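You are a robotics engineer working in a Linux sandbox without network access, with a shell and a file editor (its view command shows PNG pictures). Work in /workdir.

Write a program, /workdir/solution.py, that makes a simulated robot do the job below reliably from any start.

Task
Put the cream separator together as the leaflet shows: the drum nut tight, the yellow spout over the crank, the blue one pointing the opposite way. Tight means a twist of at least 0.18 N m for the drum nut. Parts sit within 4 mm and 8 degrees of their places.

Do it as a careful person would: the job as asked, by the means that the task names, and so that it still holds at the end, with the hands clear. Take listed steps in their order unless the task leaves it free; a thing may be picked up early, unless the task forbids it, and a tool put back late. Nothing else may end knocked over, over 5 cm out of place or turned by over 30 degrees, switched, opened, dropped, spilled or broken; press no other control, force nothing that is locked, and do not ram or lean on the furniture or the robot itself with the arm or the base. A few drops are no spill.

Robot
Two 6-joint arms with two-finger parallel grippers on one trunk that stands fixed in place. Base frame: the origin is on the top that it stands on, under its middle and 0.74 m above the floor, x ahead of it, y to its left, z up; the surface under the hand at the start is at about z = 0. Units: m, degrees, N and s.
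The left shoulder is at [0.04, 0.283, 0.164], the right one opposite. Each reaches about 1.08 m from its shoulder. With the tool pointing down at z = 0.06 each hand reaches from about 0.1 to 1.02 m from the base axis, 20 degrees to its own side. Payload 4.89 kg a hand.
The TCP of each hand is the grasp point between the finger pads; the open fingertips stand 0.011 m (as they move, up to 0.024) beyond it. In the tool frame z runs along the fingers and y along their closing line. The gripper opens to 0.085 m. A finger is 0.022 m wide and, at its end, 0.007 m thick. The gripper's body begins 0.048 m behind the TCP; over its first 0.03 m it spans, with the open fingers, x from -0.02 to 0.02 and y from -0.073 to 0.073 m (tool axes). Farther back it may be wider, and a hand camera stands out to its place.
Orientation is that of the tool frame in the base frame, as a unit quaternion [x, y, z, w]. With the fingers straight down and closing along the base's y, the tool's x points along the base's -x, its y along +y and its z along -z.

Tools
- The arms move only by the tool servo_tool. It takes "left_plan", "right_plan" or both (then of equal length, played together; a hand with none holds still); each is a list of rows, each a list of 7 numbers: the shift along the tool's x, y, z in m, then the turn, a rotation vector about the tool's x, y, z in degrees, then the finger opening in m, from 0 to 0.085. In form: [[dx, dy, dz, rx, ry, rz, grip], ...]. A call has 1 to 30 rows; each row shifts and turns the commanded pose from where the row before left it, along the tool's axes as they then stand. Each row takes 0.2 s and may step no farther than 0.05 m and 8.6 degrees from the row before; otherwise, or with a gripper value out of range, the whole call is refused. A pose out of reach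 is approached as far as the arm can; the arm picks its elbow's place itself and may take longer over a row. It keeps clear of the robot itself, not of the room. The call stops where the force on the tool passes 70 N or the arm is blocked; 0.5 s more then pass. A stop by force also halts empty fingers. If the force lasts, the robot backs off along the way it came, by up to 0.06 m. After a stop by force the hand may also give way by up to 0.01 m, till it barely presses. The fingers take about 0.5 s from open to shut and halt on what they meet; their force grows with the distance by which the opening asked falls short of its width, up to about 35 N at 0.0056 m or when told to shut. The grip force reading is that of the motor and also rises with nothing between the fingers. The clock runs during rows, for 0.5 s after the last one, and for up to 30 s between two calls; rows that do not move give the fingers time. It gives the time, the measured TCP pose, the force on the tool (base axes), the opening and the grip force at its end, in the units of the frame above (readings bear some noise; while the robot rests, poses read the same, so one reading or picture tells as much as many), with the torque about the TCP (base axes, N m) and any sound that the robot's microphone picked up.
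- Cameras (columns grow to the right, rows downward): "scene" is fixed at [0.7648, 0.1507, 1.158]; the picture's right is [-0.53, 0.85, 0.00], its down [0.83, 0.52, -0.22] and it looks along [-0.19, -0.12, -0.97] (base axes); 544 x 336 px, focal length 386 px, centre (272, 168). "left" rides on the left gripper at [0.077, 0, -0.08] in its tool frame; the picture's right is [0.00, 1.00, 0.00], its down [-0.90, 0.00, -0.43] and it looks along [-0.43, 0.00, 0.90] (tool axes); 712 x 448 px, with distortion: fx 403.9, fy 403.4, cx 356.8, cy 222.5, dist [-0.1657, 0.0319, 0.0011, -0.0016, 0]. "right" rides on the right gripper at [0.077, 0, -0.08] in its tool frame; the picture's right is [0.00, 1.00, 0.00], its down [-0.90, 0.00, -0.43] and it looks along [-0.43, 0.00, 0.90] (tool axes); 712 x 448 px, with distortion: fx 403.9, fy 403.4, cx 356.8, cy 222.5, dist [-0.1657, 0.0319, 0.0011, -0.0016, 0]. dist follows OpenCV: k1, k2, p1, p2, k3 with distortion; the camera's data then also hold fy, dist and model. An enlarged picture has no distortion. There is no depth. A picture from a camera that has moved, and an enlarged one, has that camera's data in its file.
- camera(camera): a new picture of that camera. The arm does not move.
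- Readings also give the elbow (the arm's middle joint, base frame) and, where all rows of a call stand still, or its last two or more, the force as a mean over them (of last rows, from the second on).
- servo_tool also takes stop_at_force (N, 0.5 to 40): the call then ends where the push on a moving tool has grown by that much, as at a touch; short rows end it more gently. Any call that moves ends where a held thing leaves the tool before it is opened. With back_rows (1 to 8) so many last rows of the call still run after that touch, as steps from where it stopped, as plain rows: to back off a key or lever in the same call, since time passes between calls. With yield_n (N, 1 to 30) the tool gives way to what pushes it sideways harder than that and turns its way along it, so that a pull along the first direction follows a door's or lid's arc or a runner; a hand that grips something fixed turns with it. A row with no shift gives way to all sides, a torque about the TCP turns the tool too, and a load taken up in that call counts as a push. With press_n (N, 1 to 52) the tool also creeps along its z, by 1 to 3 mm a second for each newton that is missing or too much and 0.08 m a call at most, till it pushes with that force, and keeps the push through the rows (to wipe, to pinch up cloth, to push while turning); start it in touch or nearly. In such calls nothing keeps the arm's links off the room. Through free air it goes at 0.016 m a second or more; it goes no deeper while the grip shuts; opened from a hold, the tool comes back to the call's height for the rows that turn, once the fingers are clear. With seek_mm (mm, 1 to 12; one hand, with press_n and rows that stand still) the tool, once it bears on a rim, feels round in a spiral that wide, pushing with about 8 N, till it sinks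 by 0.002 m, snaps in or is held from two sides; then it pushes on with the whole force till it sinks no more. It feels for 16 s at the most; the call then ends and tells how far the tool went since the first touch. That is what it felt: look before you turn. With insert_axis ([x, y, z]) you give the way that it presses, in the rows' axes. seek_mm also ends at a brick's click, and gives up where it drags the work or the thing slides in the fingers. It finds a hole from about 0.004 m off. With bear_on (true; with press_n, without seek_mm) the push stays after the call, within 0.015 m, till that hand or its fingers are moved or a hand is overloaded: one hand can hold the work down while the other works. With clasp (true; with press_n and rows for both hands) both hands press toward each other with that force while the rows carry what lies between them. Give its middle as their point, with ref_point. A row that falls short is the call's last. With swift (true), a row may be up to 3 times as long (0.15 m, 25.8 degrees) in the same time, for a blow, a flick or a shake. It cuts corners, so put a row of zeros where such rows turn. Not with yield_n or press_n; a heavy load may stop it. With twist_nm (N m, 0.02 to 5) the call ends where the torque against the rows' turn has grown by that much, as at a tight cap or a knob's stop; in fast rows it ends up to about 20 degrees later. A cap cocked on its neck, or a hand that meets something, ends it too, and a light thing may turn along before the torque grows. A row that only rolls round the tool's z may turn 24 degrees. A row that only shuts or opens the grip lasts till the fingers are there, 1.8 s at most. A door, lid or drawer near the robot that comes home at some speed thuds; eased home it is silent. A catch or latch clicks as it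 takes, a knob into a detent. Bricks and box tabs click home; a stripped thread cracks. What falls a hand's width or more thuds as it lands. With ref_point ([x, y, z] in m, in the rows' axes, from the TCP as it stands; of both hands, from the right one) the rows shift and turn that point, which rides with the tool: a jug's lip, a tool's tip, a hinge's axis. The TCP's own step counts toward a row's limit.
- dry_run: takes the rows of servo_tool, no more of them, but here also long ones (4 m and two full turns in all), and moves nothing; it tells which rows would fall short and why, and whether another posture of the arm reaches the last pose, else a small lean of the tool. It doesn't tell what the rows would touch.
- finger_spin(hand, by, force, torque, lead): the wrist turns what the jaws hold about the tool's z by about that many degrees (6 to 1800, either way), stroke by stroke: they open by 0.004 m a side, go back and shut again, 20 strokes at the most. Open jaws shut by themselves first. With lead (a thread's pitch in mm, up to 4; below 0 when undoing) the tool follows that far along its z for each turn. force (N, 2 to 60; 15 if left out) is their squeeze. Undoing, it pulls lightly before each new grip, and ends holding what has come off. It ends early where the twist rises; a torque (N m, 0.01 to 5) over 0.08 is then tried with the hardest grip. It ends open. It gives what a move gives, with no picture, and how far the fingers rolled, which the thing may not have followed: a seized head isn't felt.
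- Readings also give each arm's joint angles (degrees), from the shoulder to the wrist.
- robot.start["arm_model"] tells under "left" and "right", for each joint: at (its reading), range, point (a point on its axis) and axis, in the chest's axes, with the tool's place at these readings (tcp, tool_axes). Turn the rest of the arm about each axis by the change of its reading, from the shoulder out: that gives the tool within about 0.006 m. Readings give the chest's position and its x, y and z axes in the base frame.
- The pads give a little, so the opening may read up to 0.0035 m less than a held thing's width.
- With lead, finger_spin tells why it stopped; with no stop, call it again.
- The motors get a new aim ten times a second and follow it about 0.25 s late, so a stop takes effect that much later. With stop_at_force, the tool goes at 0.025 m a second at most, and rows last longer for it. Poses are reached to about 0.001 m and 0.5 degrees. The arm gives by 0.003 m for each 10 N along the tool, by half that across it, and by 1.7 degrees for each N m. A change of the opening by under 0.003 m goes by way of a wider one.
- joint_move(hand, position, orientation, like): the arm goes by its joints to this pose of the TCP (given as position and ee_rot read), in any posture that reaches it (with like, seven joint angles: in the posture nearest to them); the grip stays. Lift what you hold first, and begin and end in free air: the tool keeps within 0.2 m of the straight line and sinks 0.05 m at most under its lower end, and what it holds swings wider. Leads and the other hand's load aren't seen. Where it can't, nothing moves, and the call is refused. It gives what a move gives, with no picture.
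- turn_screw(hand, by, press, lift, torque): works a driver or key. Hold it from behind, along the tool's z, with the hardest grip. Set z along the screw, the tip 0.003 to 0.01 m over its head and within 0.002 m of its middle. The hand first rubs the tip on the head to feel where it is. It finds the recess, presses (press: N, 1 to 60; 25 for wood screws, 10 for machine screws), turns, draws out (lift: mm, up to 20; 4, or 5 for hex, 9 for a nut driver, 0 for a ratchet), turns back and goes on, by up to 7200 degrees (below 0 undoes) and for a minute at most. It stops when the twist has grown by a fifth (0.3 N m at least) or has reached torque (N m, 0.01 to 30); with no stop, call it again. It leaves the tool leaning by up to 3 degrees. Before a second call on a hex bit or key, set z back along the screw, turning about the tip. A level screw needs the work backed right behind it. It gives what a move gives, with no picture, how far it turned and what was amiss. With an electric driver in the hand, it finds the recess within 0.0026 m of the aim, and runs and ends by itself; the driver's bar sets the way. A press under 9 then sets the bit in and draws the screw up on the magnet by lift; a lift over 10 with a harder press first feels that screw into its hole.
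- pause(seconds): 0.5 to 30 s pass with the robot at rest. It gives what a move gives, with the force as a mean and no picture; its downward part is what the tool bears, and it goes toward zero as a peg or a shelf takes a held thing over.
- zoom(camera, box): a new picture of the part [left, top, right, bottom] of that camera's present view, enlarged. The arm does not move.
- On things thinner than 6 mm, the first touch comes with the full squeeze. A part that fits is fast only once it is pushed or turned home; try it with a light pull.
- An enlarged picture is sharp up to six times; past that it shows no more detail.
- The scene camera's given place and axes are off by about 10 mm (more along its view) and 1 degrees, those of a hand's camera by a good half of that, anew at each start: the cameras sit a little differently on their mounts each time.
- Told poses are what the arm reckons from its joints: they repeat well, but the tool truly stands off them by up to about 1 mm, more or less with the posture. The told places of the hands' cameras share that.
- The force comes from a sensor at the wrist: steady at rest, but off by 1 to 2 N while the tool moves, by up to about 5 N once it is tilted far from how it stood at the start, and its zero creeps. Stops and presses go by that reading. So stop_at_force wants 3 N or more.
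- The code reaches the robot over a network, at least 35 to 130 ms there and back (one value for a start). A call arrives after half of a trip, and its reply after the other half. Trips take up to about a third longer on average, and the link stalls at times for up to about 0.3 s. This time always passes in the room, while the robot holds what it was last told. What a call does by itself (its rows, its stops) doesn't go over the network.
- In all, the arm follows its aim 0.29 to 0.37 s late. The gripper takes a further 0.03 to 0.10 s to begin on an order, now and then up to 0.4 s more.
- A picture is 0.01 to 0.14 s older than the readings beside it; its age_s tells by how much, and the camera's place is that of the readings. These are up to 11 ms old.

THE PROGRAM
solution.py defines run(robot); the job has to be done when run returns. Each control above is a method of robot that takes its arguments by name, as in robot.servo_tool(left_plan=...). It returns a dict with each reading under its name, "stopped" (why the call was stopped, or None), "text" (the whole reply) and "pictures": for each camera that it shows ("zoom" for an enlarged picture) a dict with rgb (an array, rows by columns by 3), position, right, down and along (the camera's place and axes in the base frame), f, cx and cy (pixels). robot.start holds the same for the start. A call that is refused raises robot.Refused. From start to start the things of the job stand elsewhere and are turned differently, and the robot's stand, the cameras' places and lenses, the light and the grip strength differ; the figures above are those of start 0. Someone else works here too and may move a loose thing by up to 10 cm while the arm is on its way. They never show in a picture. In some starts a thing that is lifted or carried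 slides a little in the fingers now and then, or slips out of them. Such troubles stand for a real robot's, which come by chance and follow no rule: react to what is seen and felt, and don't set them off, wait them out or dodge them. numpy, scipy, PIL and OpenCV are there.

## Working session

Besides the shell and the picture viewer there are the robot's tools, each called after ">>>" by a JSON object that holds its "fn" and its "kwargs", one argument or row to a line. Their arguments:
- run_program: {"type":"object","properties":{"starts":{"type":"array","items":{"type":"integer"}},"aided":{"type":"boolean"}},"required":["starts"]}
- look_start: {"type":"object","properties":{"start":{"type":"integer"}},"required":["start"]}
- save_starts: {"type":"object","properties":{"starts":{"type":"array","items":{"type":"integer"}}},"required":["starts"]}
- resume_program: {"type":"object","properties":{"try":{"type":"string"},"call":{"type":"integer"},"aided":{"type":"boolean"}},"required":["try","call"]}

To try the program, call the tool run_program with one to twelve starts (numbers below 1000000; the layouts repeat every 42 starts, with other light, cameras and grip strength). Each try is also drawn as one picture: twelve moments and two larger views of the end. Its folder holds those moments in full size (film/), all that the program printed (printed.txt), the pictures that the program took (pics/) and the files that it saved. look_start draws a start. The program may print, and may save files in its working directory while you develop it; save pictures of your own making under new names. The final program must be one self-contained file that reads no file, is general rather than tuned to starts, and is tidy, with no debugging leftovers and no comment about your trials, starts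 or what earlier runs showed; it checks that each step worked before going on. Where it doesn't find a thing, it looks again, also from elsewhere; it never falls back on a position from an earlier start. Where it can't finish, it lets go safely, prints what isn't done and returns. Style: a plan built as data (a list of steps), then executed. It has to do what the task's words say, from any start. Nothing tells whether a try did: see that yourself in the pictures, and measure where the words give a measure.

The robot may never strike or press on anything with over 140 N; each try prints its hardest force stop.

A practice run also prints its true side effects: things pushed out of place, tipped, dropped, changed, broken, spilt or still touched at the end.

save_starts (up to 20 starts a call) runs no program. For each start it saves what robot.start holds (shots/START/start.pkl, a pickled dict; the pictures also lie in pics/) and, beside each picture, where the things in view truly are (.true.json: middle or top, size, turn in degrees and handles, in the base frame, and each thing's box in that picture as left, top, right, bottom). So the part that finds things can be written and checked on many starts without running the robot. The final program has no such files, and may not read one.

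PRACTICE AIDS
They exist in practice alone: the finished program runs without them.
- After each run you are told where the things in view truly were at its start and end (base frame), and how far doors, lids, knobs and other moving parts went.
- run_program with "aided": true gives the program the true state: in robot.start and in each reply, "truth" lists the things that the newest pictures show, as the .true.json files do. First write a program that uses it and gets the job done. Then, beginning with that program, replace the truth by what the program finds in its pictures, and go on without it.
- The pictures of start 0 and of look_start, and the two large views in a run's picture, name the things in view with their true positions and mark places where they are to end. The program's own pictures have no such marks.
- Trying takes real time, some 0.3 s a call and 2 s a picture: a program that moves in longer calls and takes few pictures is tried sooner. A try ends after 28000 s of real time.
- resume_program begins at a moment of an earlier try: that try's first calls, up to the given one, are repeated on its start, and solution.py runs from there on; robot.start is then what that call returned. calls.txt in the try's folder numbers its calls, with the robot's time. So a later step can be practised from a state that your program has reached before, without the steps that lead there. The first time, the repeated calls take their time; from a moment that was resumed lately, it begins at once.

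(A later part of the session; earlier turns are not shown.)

```bash
cd /workdir; ls; ls dev dev/src runs; wc -l dev/src/*.py
```

```text
dev
pics
runs
shots
solution.py
start0
tab.py
dev:
cal0.py
cal005.npy
cal1.py
cal2.py
e1.py
e2.py
e3.py
e4.py
e5.py
g1.py
g2.py
g3.py
g4.py
g5.py
geo.py
ld.py
lib0.py
m.py
mont.py
rec.py
src
t1.py
t2.py
t3.py
t4.py
t5.py
t6.py
t7.py
t8.py
t9.py
t_kin.py
v.py

dev/src:
0_head.py
1_parts.py
2_vision.py
3_bench.py
4_arm.py

runs:
002_start0
004_start0
005_start0
006_start0
007_start13
007_start3
007_start4
007_start9
008_start16
008_start3
   86 dev/src/0_head.py
  210 dev/src/1_parts.py
  234 dev/src/2_vision.py
  137 dev/src/3_bench.py
   62 dev/src/4_arm.py
  729 total
```

```bash
cd /workdir; cat dev/src/0_head.py dev/src/1_parts.py
```

```text
"""Puts the cream separator together in the order of its leaflet.

Parts are found by fitting their outlines to pictures from the hand cameras, whose mounts are
first calibrated on the stand. Moves are checked against a model of the room before they run.
Part drawings are in millimetres; everything else is in metres, degrees and newtons.
"""
from dataclasses import dataclass, field
from functools import lru_cache
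from itertools import product

import cv2
import numpy as np
from scipy.spatial.transform import Rotation

MM = 0.001
X, Y, Z = np.eye(3)
HANDS = ("left", "right")


class Setback(Exception):
    """An attempt did not work; the message says what was seen or felt."""


# ---------------------------------------------------------------- frames

def unit(v):
    return v / np.maximum(np.linalg.norm(v, axis=-1, keepdims=True), 1e-12)


def frame(rotation=np.eye(3), position=(0, 0, 0)):
    pose = np.eye(4)
    pose[:3, :3], pose[:3, 3] = rotation, position
    return pose


def shift(vector):
    return frame(position=vector)


def turn(axis, degrees):
    return frame(cv2.Rodrigues(np.asarray(axis, float) * np.radians(degrees))[0])


def turn_about(point, axis, degrees):
    return shift(point) @ turn(axis, degrees) @ shift(-np.asarray(point))


def inverse(pose):
    return frame(pose[:3, :3].T, -pose[:3, :3].T @ pose[:3, 3])


def carry(pose, points):
    return np.asarray(points) @ pose[:3, :3].T + pose[:3, 3]


def rotation_vector(rotation):
    return Rotation.from_matrix(rotation[:3, :3]).as_rotvec(degrees=True)


def angle_between(a, b):
    return float(np.degrees(np.arccos(np.clip(unit(a) @ unit(b), -1, 1))))


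def tilt_of(pose):
    return angle_between(pose[:3, 2], Z)


def heading(azimuth, elevation=0.0):
    a, e = np.radians([azimuth, elevation])
    return np.array([np.cos(a) * np.cos(e), np.sin(a) * np.cos(e), np.sin(e)])


def upright_turn(axis):
    """The smallest turn that brings an axis to the vertical."""
    return turn(unit(np.cross(axis, Z)), angle_between(axis, Z))


def between(a, b, share):
    pose = a @ turn(rotation_vector(inverse(a) @ b), share)
    pose[:3, 3] = a[:3, 3] + share * (b[:3, 3] - a[:3, 3])
    return pose


DOWN = turn(Y, 180)


# ---------------------------------------------------------------- shapes

def box(xs, ys, zs, pose=np.eye(4)):
    """A box from its extents in mm, as (pose of its middle, half sizes)."""
    extents = np.array([xs, ys, zs], float) * MM
    return pose @ shift(extents.mean(1)), np.abs(extents[:, 1] - extents[:, 0]) / 2


def box_skin(block, spacing):
    pose, half = block
    axes = [np.linspace(-h, h, int(2 * h / spacing) + 2) for h in half]
    points = np.stack(np.meshgrid(*axes), -1).reshape(-1, 3)
    return carry(pose, points[np.isclose(np.abs(points), half).any(1)])


def loop(corners, weight=1.0):
    return [(a, b, weight) for a, b in zip(corners, corners[1:] + corners[:1])]


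def square(half, z, weight=1.0):
    return loop([(half, half, z), (-half, half, z), (-half, -half, z), (half, -half, z)], weight)


class Shape:
    """A turned profile plus boxes, with the rims and straight edges that show in pictures."""
    CELL = 0.25 * MM

    def __init__(self, profile=(), rims=(), boxes=(), lines=(), axis=(0, 0), spacing=2.5 * MM):
        self.profile = np.array(profile, float).reshape(-1, 2) * MM
        self.axis = np.array([*axis, 0.0]) * MM
        self.boxes = list(boxes)
        edges = [self._rim(r * MM, z * MM, w, spacing) for r, z, w in rims]
        edges += [self._line(np.array(a) * MM, np.array(b) * MM, w, spacing) for a, b, w in lines]
        self.edges = np.vstack(edges) if edges else np.zeros((0, 7))
        skin = [box_skin(b, max(4 * MM, b[1].max() / 8)) for b in self.boxes]
        for a, b in zip(self.profile, self.profile[1:]):
            for r, z in np.linspace(a, b, int(np.linalg.norm(b - a) / (12 * MM)) + 2)[1:]:
                skin.append(self._rim(r, z, 1, 9 * MM)[:, :3])
        self.skin = np.vstack(skin)
        self.middle = (self.skin.min(0) + self.skin.max(0)) / 2
        self.radius = np.linalg.norm(self.skin - self.middle, axis=1).max()
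        if len(self.profile):
            self._tabulate_profile()

    def _rim(self, r, z, weight, spacing):
        a = np.linspace(0, 2 * np.pi, int(np.clip(2 * np.pi * r / spacing, 24, 100)), endpoint=False)
        c, s, one = np.cos(a), np.sin(a), np.ones_like(a)
        points = np.stack([r * c, r * s, z * one], 1) + self.axis
        return np.column_stack([points, -s, c, 0 * one, weight * one])

    @staticmethod
    def _line(a, b, weight, spacing):
        count = int(np.clip(np.linalg.norm(b - a) / spacing, 4, 40))
        points = a + np.outer((np.arange(count) + 1) / (count + 1), b - a)
        return np.column_stack([points, np.tile([*unit(b - a), weight], (count, 1))])

    def _tabulate_profile(self):
        self.corner = np.array([0.0, self.profile[:, 1].min() - 30 * MM])
        columns, rows = ((self.profile.max(0) + 30 * MM - self.corner) / self.CELL).astype(int)
        inside = np.zeros((rows, columns), np.uint8)
        cv2.fillPoly(inside, [np.round((self.profile - self.corner) / self.CELL).astype(np.int32)], 1)
        self.table = self.CELL * (cv2.distanceTransform(1 - inside, cv2.DIST_L2, 0)
                                  - np.maximum(cv2.distanceTransform(inside, cv2.DIST_L2, 0) - 1, 0))

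    def distance(self, points):
        """Signed distance of points, given in the shape's own frame."""
        least = np.full(len(points), np.inf)
        if len(self.profile):
            local = points - self.axis
            cell = (np.stack([np.hypot(local[:, 0], local[:, 1]), local[:, 2]], 1) - self.corner) / self.CELL
            held = np.clip(cell, 0, np.array(self.table.shape[::-1]) - 1)
            column, row = np.round(held).astype(int).T
            least = self.table[row, column] + np.hypot(*(cell - held).T) * self.CELL
        for pose, half in self.boxes:
            over = np.abs(carry(inverse(pose), points)) - half
            least = np.minimum(least, np.linalg.norm(np.maximum(over, 0), axis=1) + np.minimum(over.max(1), 0))
        return least

    def hides(self, points, eye):
        """Which points have some of this shape between them and the eye."""
        length = np.linalg.norm(eye - points, axis=1)
        rays = (eye - points) / length[:, None]
        hidden = np.zeros(len(points), bool)
        nearest = ((self.middle - points) * rays).sum(1)
        chord = self.radius ** 2 - ((self.middle - points) ** 2).sum(1) + nearest ** 2
        near = np.flatnonzero(chord > 0)
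        if not len(near):
            return hidden
        points, rays, length = points[near], rays[near], length[near]
        for pose, half in self.boxes:
            start, way = carry(inverse(pose), points), rays @ pose[:3, :3] + 1e-12
            ends = np.stack([(side * (half - 0.25 * MM) - start) / way for side in (-1, 1)])
            hidden[near] |= np.maximum(ends.min(0).max(1), 0.8 * MM) < np.minimum(ends.max(0).min(1), length)
        if len(self.profile):
            first = np.maximum(nearest[near] - np.sqrt(chord[near]), 1.0 * MM)
            steps = first[:, None] + np.arange(0, 2 * self.radius, 2 * MM)
            local = (points - self.axis)[:, None] + steps[..., None] * rays[:, None]
            cells = [(np.hypot(local[..., 0], local[..., 1]) / self.CELL).astype(np.float32),
                     ((local[..., 2] - self.corner[1]) / self.CELL).astype(np.float32)]
            depth = cv2.remap(self.table, *cells, cv2.INTER_NEAREST, borderValue=1.0)
            hidden[near] |= ((depth < -0.3 * MM) & (steps < length[:, None])).any(1)
        return hidden

    def outline(self, eye):
        """Edge samples (point, tangent, weight) that are not hidden by the shape itself."""
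        edges = [self.edges]
        local = eye - self.axis
        away, bearing = max(np.hypot(*local[:2]), 1e-6), np.arctan2(local[1], local[0])
        for (r0, z0), (r1, z1) in zip(self.profile, self.profile[1:]):
            if z1 - z0 > 4 * MM and abs(cosine := (r0 + (r1 - r0) * (local[2] - z0) / (z1 - z0)) / away) < 1:
                for a in (bearing - np.arccos(cosine), bearing + np.arccos(cosine)):
                    ends = [self.axis + [r * np.cos(a), r * np.sin(a), z] for r, z in ((r0, z0), (r1, z1))]
                    seen = np.sin(np.radians(angle_between(ends[1] - ends[0], eye - ends[0])))
                    edges.append(self._line(*ends, 0.6 * seen, 2.5 * MM))
        edges = np.vstack(edges)
        return edges[~self.hides(edges[:, :3], eye)]


def spout_shape():
    slope = turn_about([0.055, 0, 0.027], Y, 6)
    corner = lambda *point: carry(slope, np.array(point) * MM) / MM
    lines = [(corner(57, side * y, z), corner(125, side * y, z), weight)
             for side in (-1, 1) for y, z, weight in ((11, 33, 1.0), (8, 33, 0.5), (11, 20.6, 0.7))]
    return Shape([(34, 6), (45, 6), (45, 0), (49, 0), (51, 2), (51, 5), (56, 5), (56, 38), (52, 38), (52, 10.5),
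                  (37.3, 10.5), (37.3, 18), (34, 18)],
                 [(56, 38, 1), (52, 38, 1), (37.3, 18, 0.7), (34, 18, 0.7), (56, 5, 0.5), (34, 6, 0.3)],
                 [box((54, 125), ys, (20.4, top), slope) for ys, top in (((-11, 11), 23), ((-11, -8), 33.3), ((8, 11), 33.3))],
                 lines)


def crank_shape():
    corners = [(9.5, 9.5), (-9.5, 9.5), (-9.5, -9.5), (9.5, -9.5)]
    lines = square(9.5, 0) + [((x, y, 0), (x, y, 18), 1) for x, y in corners]
    lines += loop([(46.6, 9, 23.6), (-9, 9, 23.6), (-9, -9, 23.6), (46.6, -9, 23.6)])
    lines += [((10, y, 18.3), (46, y, 18.3), 0.7) for y in (-9, 9)] + [((46.6, -9, 18.3), (46.6, 9, 18.3), 0.7)]
    return Shape([(0, 24), (5.5, 24), (9, 35), (9, 54), (5.5, 62), (0, 62)], [(5.5, 62, 0.5)],
                 [box((-9.5, 9.5), (-9.5, 9.5), (0, 18)), box((-9.3, 47), (-9.3, 9.3), (18, 24))], lines, axis=(38, 0))


def shaft_shape():
    end = [(69.5, 5, 63.2), (69.5, -5, 63.2), (69.5, -5, 53.2), (69.5, 5, 53.2)]
    return Shape(boxes=[box((40, 53), (-12, 12), (46, 70)), box((53, 70), (-5, 5), (53.2, 63.2))],
                 lines=loop(end, 0.7) + [((54, y, z), (x, y, z), 1) for x, y, z in end], spacing=1.5 * MM)


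def drum_base_shape():
    upright = [((x, y, 0), (x, y, 16), 1) for x, y in product((-13, 13), repeat=2)]
    return Shape([(0, 16), (29, 16), (29, 23.8), (28.3, 24.5), (7, 24.5), (7, 66), (6, 67), (6, 80), (5, 81), (0, 81)],
                 [(28.6, 24.3, 1), (29, 16.3, 0.5), (5, 81, 1), (7, 66, 0.4), (7, 24.5, 0.4)],
                 [box((-13, 13), (-13, 13), (0, 16))], square(13, 0) + square(7.5, 0, 0.7) + upright)


SHAPES = {
    "stand": Shape([(0, 0), (68, 0), (68, 8.5), (42, 16), (42, 84), (56, 94), (56, 106.2), (52, 106.2), (52, 101), (0, 101)],
                   [(55.9, 106.2, 1), (51.85, 106.2, 1), (56, 94, 0.4), (68, 8.5, 0.3)]),
    "spindle": Shape(boxes=[box((-6, 6), (-6, 6), (101, 112.3))], lines=square(4.65, 113.5) + square(6, 112, 0.5)),
    "shaft": shaft_shape(),
    "drum base": drum_base_shape(),
    "disc": Shape([(22, 0), (24, 0), (24, 5), (7.75, 18), (7.75, 13)], [(24, 5, 1), (7.75, 18, 1), (24, 0, 0.5)]),
    "hood": Shape([(26, 0), (29, 0), (29, 22.5), (13, 38), (13, 44), (7.75, 44), (7.75, 37), (26, 21)],
                  [(29, 22.5, 0.8), (13, 44, 1), (7.75, 44, 1.5), (29, 0, 0.4), (13, 38, 0.4)]),
    "nut": Shape([(6.2, 0), (12.8, 0), (13.8, 1), (13.8, 13), (12.8, 14), (6.2, 14)],
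                 [(6.2, 14, 1), (13.7, 13, 1), (13.7, 1, 1), (6.2, 0, 1)], spacing=1.5 * MM),
    "spout": spout_shape(),
    "chamber": Shape([(0, 21), (45, 21), (45, 0), (49, 0), (51, 2), (51, 5), (56, 5), (56, 56), (52, 56), (52, 25.5),
                      (23.4, 25.5), (23.4, 39.5), (21.6, 39.5), (20.2, 38.3), (20.2, 25.5), (0, 25.5)],
                     [(56, 56, 1), (52, 56, 1), (23.4, 39.5, 1), (20.2, 38.3, 0.6), (3.75, 25.5, 1), (56, 5, 0.4)]),
    "float": Shape([(0, 0), (17, 0), (19, 2), (19, 10), (17, 12), (7, 12), (7, 27), (6, 28), (0, 28)],
                   [(18.9, 10, 1), (18.9, 2, 1), (17, 12, 0.4), (7, 27, 0.6), (6, 28, 0.4)], spacing=2 * MM),
    "bowl": Shape([(0, 3), (45, 3), (45, 0), (49, 0), (51, 2), (51, 5), (56, 5), (69.5, 36), (69.5, 60), (70, 62),
                   (68.3, 64), (66, 62), (66, 39), (53, 9), (0, 7)],
                  [(70.2, 62, 1), (66.3, 62, 1), (4.75, 7, 1), (69.5, 36, 0.3)]),
    "crank": crank_shape(),
}
PEG = Shape([(0, 0), (8, 0), (6, 24), (0, 24)])
PEG_LIFT = 5 * MM
LEAFLET = Shape(boxes=[box((-3, 0), (-210, 210), (0, 328), turn(Y, -36))], spacing=10 * MM,
                lines=[((0, -210, 0), (0, 210, 0), 1)] + [((0, y, 0), (-96, y, 132), 1) for y in (-210, 210)])
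BOARD_HALF = np.array([165, 410]) * MM
BOARD_TOP = 14 * MM
BOARD = Shape(boxes=[box((-165, 165), (-410, 410), (0, 14))], spacing=15 * MM,
              lines=loop([(165, 410, 14), (-165, 410, 14), (-165, -410, 14), (165, -410, 14)]))


def fingertip(gap):
    """How far the fingertips stand beyond the TCP; they swing forward on their links as they close."""
    return np.sqrt(0.0571 ** 2 - (gap / 2 - 0.0055) ** 2) - 0.0327


def gripper_boxes(gap):
    inner, tip = gap / 2 / MM, fingertip(gap) / MM
    boxes = [box((-20, 20), (-73, 73), (-80, -48))]
    for side in (-1, 1):
        across = lambda near, far: (side * near, side * far)
        boxes += [box((-11, 11), across(inner, inner + 7.2), (tip - 38, tip)),
                  box((-7.5, 7.5), across(inner + 7, inner + 13.5), (tip - 40, tip - 6.5)),
                  box((-19, 19), across(inner, inner + 33), (tip - 54, tip - 39)),
                  box((-19.5, 19.5), across(max(inner - 12, 0), min(inner + 52, 75)), (-50, tip - 52))]
    return boxes


@lru_cache(maxsize=None)
def gripper_at(millimetres):
    return Shape(boxes=gripper_boxes(millimetres * MM))


def gripper_shape(gap):
    return gripper_at(round(gap / MM))
```

```bash
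cd /workdir; cat dev/src/2_vision.py
```

```text
# ---------------------------------------------------------------- seeing

CAMERA_MOUNT = shift([0.0769, 0, -0.0803]) @ turn(Y, -25.5) @ turn(Z, 90)


@dataclass(eq=False)
class Thing:
    name: str
    shape: Shape
    pose: np.ndarray = None

    @property
    def kind(self):
        return next((kind for kind, shape in SHAPES.items() if shape is self.shape), None)

    @property
    def middle(self):
        return carry(self.pose, self.shape.middle)

    @property
    def skin(self):
        return carry(self.pose, self.shape.skin)

    def at(self, pose):
        return Thing(self.name, self.shape, pose)

    def turned(self, axis, degrees, about=None):
        return self.at(turn_about(self.middle if about is None else about, axis, degrees) @ self.pose)

    def distance(self, points):
        return self.shape.distance(carry(inverse(self.pose), points))

    def overlaps(self, other):
        if np.linalg.norm(self.middle - other.middle) > self.shape.radius + other.shape.radius:
            return False
        return bool((self.distance(other.skin) < 0).mean() > 0.04 or np.linalg.norm(self.middle - other.middle) < 0.02)

    def hides(self, points, eye):
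        back = inverse(self.pose)
        return self.shape.hides(carry(back, points), carry(back, eye))


@dataclass(eq=False)
class Camera:
    """Where a hand's camera sits in the tool's frame."""
    mount: np.ndarray = field(default_factory=CAMERA_MOUNT.copy)


def edge_field(image):
    """Per pixel the direction of the edge as (cos, sin) of twice its angle, fading where it is faint."""
    across, down = (cv2.Sobel(image, -1, *order, scale=1 / 8) for order in ((1, 0), (0, 1)))
    cosine, sine = (across ** 2 - down ** 2).sum(2), (2 * across * down).sum(2)
    strength = np.hypot(cosine, sine)
    scale = strength + np.float32(np.clip(6 * np.median(strength), 0.009 ** 2, 0.03 ** 2))
    return cv2.GaussianBlur(np.dstack([cosine / scale, sine / scale, np.ones_like(scale)]), (0, 0), 0.8)


class View:
    """One undistorted picture of a hand camera."""

    def __init__(self, picture, camera, tcp, gap):
        left, _, right = np.linalg.svd(np.stack([picture[axis] for axis in ("right", "down", "along")], 1))
        self.tool = frame(left @ right @ CAMERA_MOUNT[:3, :3].T, tcp)
        self.camera, self.rgb = camera, picture["rgb"]
        self.fingers = Thing("fingers", gripper_shape(gap), self.tool)
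        self.focal, self.centre = picture["f"], np.array([picture["cx"], picture["cy"]]) - 0.5
        self.image = cv2.GaussianBlur(np.sqrt(self.rgb / np.float32(255) + 0.01), (0, 0), 0.9)
        self.fields, level = [], self.image
        for _ in range(4):
            self.fields.append(edge_field(level))
            level = cv2.pyrDown(level)

    @property
    def pose(self):
        return self.tool @ self.camera.mount

    def project(self, points):
        local = carry(inverse(self.pose), points)
        return local[..., :2] / np.maximum(local[..., 2:], 0.01) * self.focal + self.centre

    def shows(self, points, margin=0.0):
        """Which points lie in the picture, or within a margin (m) of it."""
        pixels = self.project(points)
        slack = (margin * self.scale(points) - 3)[..., None]
        return ((pixels > -slack) & (pixels < np.array(self.rgb.shape[1::-1]) + slack)).all(-1)

    def scale(self, points):
        return self.focal / np.maximum((points - self.pose[:3, 3]) @ self.pose[:3, 2], 0.01)

    def sight(self, thing, others=(), margin=0.0):
        """A thing's edges as this picture would show them: points, pixels, normals and weights that sum to
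        the share of the outline that is in view."""
        eye = self.pose[:3, 3]
        edges = thing.shape.outline(carry(inverse(thing.pose), eye))
        points, weights = carry(thing.pose, edges[:, :3]), edges[:, 6] / edges[:, 6].sum()
        keep = self.shows(points, margin)
        for other in (self.fingers, *others):
            if other is not thing and keep.any():
                keep[keep] = ~other.hides(points[keep], eye)
        points, tangents = points[keep], edges[keep, 3:6] @ thing.pose[:3, :3].T
        pixels = self.project(points)
        along = unit(self.project(points + 0.1 * MM * tangents) - pixels)
        return points, pixels, along[:, ::-1] * [-1, 1], weights[keep]

    def nearest_edges(self, pixels, normals, reach):
        """How far along each normal (px) the picture's edge lies, and how clear it is (0 to 1)."""
        steps = np.arange(-reach - 1.5, reach + 1.6, 0.5)
        profile = 0
        for aside in (-1.5, 0, 1.5):
            spots = (pixels + aside * normals[:, ::-1] * [1, -1])[:, None] + steps[:, None] * normals[:, None]
            profile += cv2.remap(self.image, spots.astype(np.float32), None, cv2.INTER_CUBIC,
                                 borderMode=cv2.BORDER_REPLICATE) / 3
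        slope = np.linalg.norm(profile[:, 2:] - profile[:, :-2], axis=2)
        before, here, after = slope[:, :-2], slope[:, 1:-1], slope[:, 2:]
        merit = np.minimum(here, 0.05) * np.exp(-(steps[2:-2] / reach) ** 2 * 1.4) * (here > before) * (here >= after)
        best = np.arange(len(pixels)), merit.argmax(1)
        between_steps = (before - after)[best] / (2 * (before - 2 * here + after)[best] - 1e-9)
        clarity = np.clip((here[best] - 0.005) / 0.02, 0, 1) * (merit[best] > 0)
        return steps[2:-2][best[1]] + 0.5 * np.clip(between_steps, -1, 1), clarity

    def agreement(self, points, normals, weights, offsets, step):
        """For each offset of an outline: how well the picture's edges run along it, and how much of it shows."""
        level = int(np.clip(np.round(np.log2(step * self.scale(points.mean(0)) / 1.8)), 0, len(self.fields) - 1))
        local = carry(inverse(self.pose), points).astype(np.float32)
        moved = (offsets @ self.pose[:3, :3]).astype(np.float32)
        zoom = np.float32(self.focal / 2 ** level) / np.maximum(local[:, 2, None] + moved[:, 2], 0.01)
        maps = [(local[:, i, None] + moved[:, i]) * zoom + np.float32(self.centre[i] / 2 ** level) for i in (0, 1)]
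        found = cv2.remap(self.fields[level], *maps, cv2.INTER_LINEAR)
        wanted = np.array([normals[:, 0] ** 2 - normals[:, 1] ** 2, 2 * normals[:, 0] * normals[:, 1]])
        wanted = weights * (wanted - 0.8 * (wanted @ weights)[:, None])
        return wanted[0] @ found[..., 0] + wanted[1] @ found[..., 1], weights @ found[..., 2]

    def colour(self, points):
        """The typical red, green and blue at these points, relative to the bright parts of the picture."""
        column, row = self.project(points[self.shows(points)]).astype(int).T
        bright = np.percentile(self.rgb[::8, ::8, 0], 80)
        return np.median(self.rgb[row, column] + 3.0, axis=0) / bright if len(row) else np.zeros(3)


def lattice(reach, step, axes=(X, Y)):
    ticks = np.arange(-round(reach / step), round(reach / step) + 1) * step
    return np.stack(np.meshgrid(*[ticks] * len(axes)), -1).reshape(-1, len(axes)) @ np.array(axes)


def scan(thing, views, reach, step, others=(), axes=(X, Y)):
    """Slides a thing's outline over the pictures; gives the best score and the thing at that place."""
    offsets = lattice(reach, step, axes)
    total, shown = np.zeros(len(offsets)), 0.2
    for view in views:
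        if view.shows(thing.middle, thing.shape.radius / 2 + reach):
            points, _, normals, weights = view.sight(thing, others, margin=reach)
            if len(points) > 5:
                few = slice(None, None, len(points) // 70 + 1)
                agree, share = view.agreement(points[few], normals[few], weights[few] * few.step, offsets, step)
                total, shown = total + agree, shown + share
    score = total / shown
    return score.max(), thing.at(shift(offsets[score.argmax()]) @ thing.pose)


def best_of(guesses, views, reach, step, others=(), axes=(X, Y)):
    return max((scan(guess, views, reach, step, others, axes) for guess in guesses), key=lambda pair: pair[0])[1]


def twist(change):
    return frame(cv2.Rodrigues(change[:3])[0], change[3:])


def fit(things, views, pivot, turns, shifts, others=(), calibrate=None, roam=0.0, reaches=(2, 1.2, 0.7, 0.4)):
    """Moves things as one body until their edges lie on those in the pictures.

    The body turns and shifts about the pivot frame; turns (degrees) and shifts (mm) tell how unsure each of its
    axes is. A camera given as `calibrate` has its mount adjusted too. With `roam`, each picture is first
    searched that far around by itself. Edges are matched within each of the reaches (mm) in turn."""
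    spread = np.concatenate([np.radians(turns), np.array(shifts) * MM, np.radians([0.8] * 3), [8 * MM] * 3])
    change, starts = np.zeros(12), [inverse(pivot) @ thing.pose for thing in things]
    mount = calibrate and calibrate.mount
    for reach in reaches:
        matches = []
        for view, (thing, start) in product(views, zip(things, starts)):
            guess = scan(thing, [view], roam, roam / 24, others)[1] if roam else thing
            points, pixels, normals, weights = view.sight(guess, [t for t in (*things, *others) if t is not thing])
            if len(points):
                span = np.clip(round(reach * MM * view.scale(points).mean()), 2, 14)
                offsets, clarity = view.nearest_edges(pixels, normals, span)
                matches.append((view, carry(start @ inverse(guess.pose), points), normals,
                                (pixels * normals).sum(1) + offsets, clarity * weights * 40, span))
        for leniency in np.array([2000, 500, 150, 50, 0]) * roam:
            matrix, vector = np.diag(spread ** -2), -change / spread ** 2
            for view, local, normals, targets, weights, span in matches:
                points = carry(pivot @ twist(change[:6]), local)
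                seen = carry(inverse(view.pose), points)
                error = (view.project(points) * normals).sum(1) - targets
                pull = np.column_stack([normals, -(normals * seen[:, :2]).sum(1) / seen[:, 2]]) * view.focal / seen[:, 2:]
                on_body = pull @ view.pose[:3, :3].T @ pivot[:3, :3]
                on_camera = -pull * (view.camera is calibrate)
                slopes = np.hstack([np.cross(local, on_body), on_body, np.cross(seen, on_camera), on_camera])
                noise = 0.5 + 0.06 * MM * view.scale(points)
                weights = weights / noise ** 2 / (1 + (error / (leniency + 0.4 * span)) ** 2)
                matrix += slopes.T * weights @ slopes
                vector -= slopes.T @ (weights * error)
            change += np.linalg.solve(matrix, vector)
            if calibrate:
                calibrate.mount = mount @ twist(change[6:])
        for thing, start in zip(things, starts):
            thing.pose = pivot @ twist(change[:6]) @ start
        roam = 0.0


def likeness(thing, views, others=()):
    """From 0 to 1, how much of a thing's outline the pictures bear out; and how much of it they show."""
    total = shown = 0.0
    for view in views:
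        points, pixels, normals, weights = view.sight(thing, others)
        if len(points) > 5:
            tolerance = 0.8 + 0.2 * MM * view.scale(points)
            offsets, clarity = view.nearest_edges(pixels, normals, round(2 * tolerance.max()))
            close = weights * np.sqrt(clarity) * np.exp(-(offsets / tolerance) ** 4)
            agree, _ = view.agreement(points, normals, close, np.zeros((1, 3)), 0.25 * MM)
            total, shown = total + agree[0], shown + weights.sum()
    return total / (shown + 0.05), shown


def calibrate(camera, stand, views):
    """Finds the camera's mount from its pictures of the stand; gives how well they then agree."""
    trials = []
    for depth in range(-24, 25, 8):
        camera.mount, guess = CAMERA_MOUNT @ shift(depth * MM * Z), stand.at(stand.pose)
        fit([guess], views, shift(guess.pose[:3, 3]), (0.05, 0.05, 0.05), (20, 20, 0.3), calibrate=camera,
            roam=24 * MM, reaches=(1, 1.2, 0.7, 0.4, 0.4))
        trials.append((likeness(guess, views)[0], camera.mount, guess.pose))
    score, camera.mount, stand.pose = max(trials, key=lambda trial: trial[0])
    return score
```

```bash
cd /workdir; cat dev/src/3_bench.py dev/src/4_arm.py; cat dev/ld.py dev/rec.py
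```

```text
# ---------------------------------------------------------------- the bench and what lies on it

SURE = 0.3
TILE = 0.08

# How a part may lie, as turns about its own x: the usual ways, and those after a fall.
USUAL = {"crank": (90,)}
FALLEN = {"drum base": (50, 90, 112), "disc": (141, 180), "hood": (90, 127, 180), "nut": (90,), "float": (90, 124, 180),
          "chamber": (90, 180), "bowl": (66, 90, 180), "spout": (180,), "crank": (-90,)}


def is_round(thing):
    return thing.kind not in ("spout", "crank")


def tint_fits(thing, views):
    """Whether the pictures show the part's colour, for those parts that have one."""
    red, green, blue = np.mean([view.colour(thing.skin) for view in views], axis=0)
    return {"blue spout": blue > 0.9 * red, "yellow spout": blue < 0.65 * red,
            "float": green < 0.66 * red, "crank": red < 0.55}.get(thing.name, True)


class Bench:
    """What is known to be where: the board, the growing separator and the loose parts."""

    def __init__(self):
        self.board = Thing("board", BOARD, shift([0.55, 0, 0]))
        self.fixtures, self.tower, self.loose = [], [], []

    def things(self, but=None):
        return [t for t in (*self.fixtures, *self.tower, *self.loose) if t is not but and t.pose is not None]

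    def named(self, name):
        return next(thing for thing in self.tower if thing.name == name)

    def inset(self, points):
        """How far points lie within the board's edge."""
        return (BOARD_HALF - np.abs(carry(inverse(self.board.pose), points)[..., :2])).min(-1)

    def clearance(self, points, radii=0.0, but=None):
        least = np.minimum(points[:, 2], self.board.distance(points)) - radii
        for thing in self.things(but):
            near = np.linalg.norm(points - thing.middle, axis=1) - radii < thing.shape.radius + 0.04
            if near.any():
                least[near] = np.minimum(least[near], thing.distance(points[near]) - (radii + 0 * least)[near])
        return least.min()

    def lying(self, part, rotation, spot, level):
        """The part turned like this, with its middle over a spot and its lowest point on a level."""
        turned = part.at(rotation)
        return part.at(shift([*(spot - turned.middle)[:2], level - turned.skin[:, 2].min()]) @ rotation)

    def rests(self, part, spot, tips):
        """The ways the part could lie near a spot: flat on the board or the table, or leaning on the board's edge."""
        inset = self.inset(spot)
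        levels = [BOARD_TOP] * int(inset > -TILE / 2) + [0.0] * int(inset < TILE / 2)
        if part.kind == "disc" and 0 in tips:
            levels.append(BOARD_TOP + PEG_LIFT)
        for tip, level in product(tips, levels):
            for yaw in [0] if tip % 180 == 0 and part.kind != "crank" else range(0, 360, 20):
                yield self.lying(part, turn(Z, yaw) @ turn(X, tip), spot, level)
        if 0 not in tips or part.kind in ("drum base", "disc"):
            return
        local = carry(inverse(self.board.pose), spot) * [1, 1, 0]
        foot = 2 * part.shape.profile[part.shape.profile[:, 1] < 2.5 * MM, 0].max()
        for axis, share in product((0, 1), (0.58, 0.7, 0.85)):
            out = np.sign(local[axis] + 1e-9) * np.eye(3)[axis]
            beyond = local @ out - BOARD_HALF[axis]
            if abs(beyond) < 0.7 * TILE and inset > -0.7 * TILE:
                lean = turn(np.cross(Z, out), np.degrees(np.arcsin(BOARD_TOP / (share * foot))))
                yield part.at(self.board.pose @ shift(local - beyond * out + BOARD_TOP * Z) @ lean
                              @ shift((share - 0.5) * foot * out))

    def could_rest(self, part):
        """Whether a part in this pose would neither hang in the air nor stick in the board."""
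        gap = min(self.board.distance(part.skin).min(), part.skin[:, 2].min())
        overhangs = part.skin[:, 2].min() > BOARD_TOP / 2 and self.inset(part.middle) < -5 * MM
        return -3.5 * MM < gap < 3.5 * MM + PEG_LIFT * (part.kind == "disc") and not overhangs

    def refine(self, part, views):
        """Fits a resting part to the pictures from a rough guess; gives its likeness."""
        others, flat = self.things(but=part), tilt_of(part.pose) < 3
        guess = part
        if part.kind == "spout":
            guess = best_of([part.turned(Z, yaw, part.pose[:3, 3]) for yaw in range(0, 360, 5)], views, 0, 2 * MM, others)
        elif not flat:
            guess = best_of([part.turned(Z, yaw) for yaw in range(-12, 13, 4)], views, 4 * MM, 1 * MM, others)
        part.pose = scan(guess, views, 3 * MM, 0.75 * MM, others, axes=(X, Y) if flat else (X, Y, Z))[1].pose
        return self.polish(part, views)

    def polish(self, part, views):
        others, flat = self.things(but=part), tilt_of(part.pose) < 3
        tilt, rise = (1, 2 if part.kind == "disc" else 1) if flat else (6, 3)
        fit([part], views, part.pose @ shift(part.shape.middle), (tilt, tilt, 0.05 if is_round(part) else 6),
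            (3, 3, rise), others, reaches=(2.5, 2, 1.2, 0.7, 0.4))
        return likeness(part, views, others)[0]

    def spots(self, near=None, reach=0.0):
        """Middles of the squares that cover the table, or the part of it near a place."""
        for local in lattice(0.56, TILE) + [TILE / 2, 0, 0.022]:
            spot = carry(self.board.pose, local)
            if -0.25 < local[0] < 0.21 and (near is None or np.abs(spot - near)[:2].max() < reach + TILE / 2):
                yield spot

    def search(self, part, views, near=None, reach=0.0, fallen=False):
        """Looks for a part among what is not yet accounted for; notes where it is and tells whether it was found."""
        last, part.pose = part.pose, None
        others, tips = self.things(), FALLEN[part.kind] if fallen else USUAL.get(part.kind, (0,))
        guesses = [scan(guess, views, TILE / 2, 2 * MM, others) for spot in self.spots(near, reach)
                   for guess in self.rests(part, spot, tips)]
        if last is not None:
            guesses.append(scan(part.at(last), views, 10 * MM, 1 * MM, others))
        found, lead = [], 0.15
        for promise, guess in sorted(guesses, key=lambda pair: -pair[0]):
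            if promise < max(0.15, 0.65 * lead) or len(found) == 8:
                break
            seen = [view for view in views if view.shows(guess.middle, guess.shape.radius / 2)]
            if seen and tint_fits(guess, seen) and not any(other.overlaps(guess) for other in others):
                score = self.refine(guess, seen) * self.could_rest(guess)
                found.append((score, guess))
                lead = max(lead, promise * (score > SURE))
        self.score, best = max(found, key=lambda pair: pair[0], default=(0.0, None))
        if self.score > SURE:
            part.pose = best.pose
        return part.pose is not None

    def find_frame(self, views):
        """Locates the board and the leaflet."""
        guesses = [self.board.at(shift([0.55, 0, 0]) @ turn(Z, yaw)) for yaw in range(-6, 7)]
        self.board = best_of(guesses, views, 0.16, 4 * MM, self.tower)
        fit([self.board], views, self.board.pose, (0.02, 0.02, 1), (4, 4, 0.2), self.tower, reaches=(5, 3.5, 2, 1))
        guesses = [Thing("leaflet", LEAFLET, shift([self.board.pose[0, 3] - 0.25, y, 0]) @ turn(Z, yaw))
                   for y in (-0.14, 0, 0.14) for yaw in range(-20, 21, 2)]
        self.leaflet = best_of(guesses, views, 0.07, 3 * MM, self.tower)
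        self.fixtures = [self.leaflet]


# ---------------------------------------------------------------- the arm

class Kinematics:
    """Closed-form kinematics of one arm with its elbow up; the right arm is the left one's mirror image."""

    def __init__(self, hand, model, chest):
        self.mirror = np.diag([1.0, 1.0 if hand == "left" else -1.0, 1.0, 1.0])
        points = carry(self.mirror, np.array(model["point"]) + chest)
        tcp = carry(self.mirror, np.array(model["tcp"]) + chest)
        across = heading(90 - model["at"][0])
        in_plane = lambda v: np.linalg.norm(v - across * (v @ across))
        self.base = points[0]
        self.upper, self.fore = in_plane(points[3] - points[1]), in_plane(points[4] - points[3])
        self.shoulder_side, self.elbow_side, self.wrist_side = ((points[[1, 3, 5]] - self.base) @ across)
        roll_axis = carry(self.mirror, model["axis"][5])
        self.wrist = abs((tcp - points[5]) @ roll_axis)
        self.tool = np.linalg.norm(np.cross(tcp - points[5], roll_axis))
        self.limits = np.delete(np.array(model["range"]), 2, 0)

    def forward(self, q):
        """The tool's pose and the line of the arm's links, from the shoulder to the wrist."""
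        across = heading(90 - q[0])
        lean = lambda degrees: heading(-q[0], 90 - degrees)
        elbow = self.base + self.upper * lean(q[1])
        bend = elbow + self.fore * lean(q[1] + q[2])
        roll_axis = lean(q[1] + q[2] - q[3] + 90)
        wrist = bend + self.wrist_side * across + self.wrist * roll_axis
        tool = frame(np.stack([roll_axis, across, np.cross(roll_axis, across)], 1), wrist)
        tool = tool @ turn(X, q[4] - 90) @ turn(Z, q[5]) @ DOWN @ shift(self.tool * Z)
        links = [self.base + self.shoulder_side * across, elbow + self.shoulder_side * across,
                 elbow + self.elbow_side * across, bend + self.elbow_side * across,
                 bend + self.wrist_side * across, wrist]
        return self.mirror @ tool @ self.mirror, carry(self.mirror, links)

    def solve(self, pose, near=None):
        """Joint angles for a pose, well away from limits and singular postures; None if there are none."""
        pose = self.mirror @ pose @ self.mirror
        pointing = pose[:3, 2]
        wrist = pose[:3, 3] - self.tool * pointing - self.base
        spread = np.hypot(*wrist[:2])
        if spread < 1.5 * abs(self.wrist_side):
            return None
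        pan = np.degrees(np.arctan2(wrist[1], wrist[0]) - np.arcsin(self.wrist_side / spread))
        ahead, across = heading(pan), heading(pan + 90)
        roll = np.degrees(np.arccos(np.clip(-pointing @ across, -1, 1)))
        roll_axis = unit(np.cross(pointing, across))
        bend = wrist - self.wrist * roll_axis
        reach = np.hypot(bend @ ahead, bend[2])
        cosine = (reach ** 2 - self.upper ** 2 - self.fore ** 2) / (2 * self.upper * self.fore)
        if not (abs(cosine) < 0.975 and 14 < roll < 166):
            return None
        elbow = np.arccos(cosine)
        lift = np.arctan2(bend @ ahead, bend[2]) - np.arctan2(self.fore * np.sin(elbow), self.upper + self.fore * cosine)
        pitch = np.degrees(lift + elbow + np.arctan2(roll_axis[2], roll_axis @ ahead))
        spin = np.degrees(np.arctan2(pose[:3, 0] @ np.cross(pointing, roll_axis), -pose[:3, 0] @ roll_axis))
        lowest = self.limits[3, 0]
        q = np.array([-pan, np.degrees(lift), np.degrees(elbow), (pitch - lowest) % 360 + lowest, roll, spin])
        if (q < self.limits[:, 0] + 4).any() or (q > self.limits[:, 1] - 4).any():
            return None
        return None if near is not None and np.abs(q - near).max() > 35 else q


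# loads the sources into this namespace + dev helpers
import glob,pickle,sys,time
exec(compile('\n'.join(open(f).read() for f in sorted(glob.glob('/workdir/dev/src/*.py'))),'ALL','exec'))
open('/tmp/ALL.py','w').write('\n'.join(open(f).read() for f in sorted(glob.glob('/workdir/dev/src/*.py'))))
np.set_printoptions(precision=2,suppress=True,linewidth=200)
def load_views(run,cams=None):
    L=pickle.load(open(f'/workdir/runs/{run}/log.pkl','rb')); cams=cams or {h:Camera() for h in HANDS}; last={}; V=[]; T={}
    for i,(n,k,r) in enumerate(L):
        if 'left_position' in r: last=r
        if n=='zoom' and k['camera'] in HANDS:
            p=dict(r['pictures']['zoom']); p['rgb']=cv2.imdecode(p['png'],1); h=k['camera']
            v=View(p,cams[h],last[h+'_position'],last[h+'_finger_gap']); v.hand=h; v.call=i; v.truth=r.get('truth'); V.append(v)
        for t in r.get('truth') or []:
            T.setdefault(t['name']+(' %.2f'%t['centre'][1] if t['name']=='cone disc' else ''),t)
    return V,cams,T,L
def overlay(v,things,others=(),gam=.6,scale=1):
    im=((v.rgb[:,:,::-1]/255.)**gam*255).astype(np.uint8)
    if scale!=1: im=cv2.resize(im,None,fx=scale,fy=scale)
    for t in things:
        _,px,_,_=v.sight(t,[*things,*others])
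        for u in (px+.5)*scale-.5: cv2.circle(im,(int(round(u[0]*8)),int(round(u[1]*8))),7,(255,0,255) if 'stand' in t.name else (0,255,0),-1,cv2.LINE_AA,3)
    return im
def sheet(ims,cols,out='/tmp/a.png',scale=1.):
    h,w=ims[0].shape[:2]; ims=[cv2.resize(i,(int(w*scale),int(h*scale)),interpolation=cv2.INTER_AREA) for i in ims]
    while len(ims)%cols: ims.append(ims[0]*0)
    cv2.imwrite(out,np.vstack([np.hstack(ims[i:i+cols]) for i in range(0,len(ims),cols)]))
def desc(T): return '%s tilt %.1f yaw %.1f'%((T[:3,3]*1000).round(1),tilt_of(T),np.degrees(np.arctan2(T[1,0],T[0,0])))


# ================= dev recorder (not part of the final program)
import pickle as _pickle, time as _time
class Recorder:
    def __init__(s, robot):
        s._r = robot; s.start = robot.start; s.Refused = robot.Refused; s.log = [('start', {}, s._slim(robot.start))]; s.t0 = _time.time(); s.inside = 0.
    def _slim(s, r):
        r = dict(r); r['pictures'] = {k: {**{a: b for a, b in v.items() if a != 'rgb'}, 'png': cv2.imencode('.jpg', v['rgb'], [1, 97, cv2.IMWRITE_JPEG_SAMPLING_FACTOR, cv2.IMWRITE_JPEG_SAMPLING_FACTOR_444])[1]} for k, v in r.get('pictures', {}).items()}
        return r
    def __getattr__(s, name):
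        def call(**kw):
            t = _time.time(); r = getattr(s._r, name)(**kw); s.inside += _time.time() - t
            s.log.append((name, kw, s._slim(r))); return r
        return call
    def save(s):
        _pickle.dump(s.log, open('log.pkl', 'wb')); print('REAL %.0f s, in calls %.0f s' % (_time.time() - s.t0, s.inside))
_run = run
def run(robot):
    rec = Recorder(robot)
    try: _run(rec)
    finally: rec.save()
```

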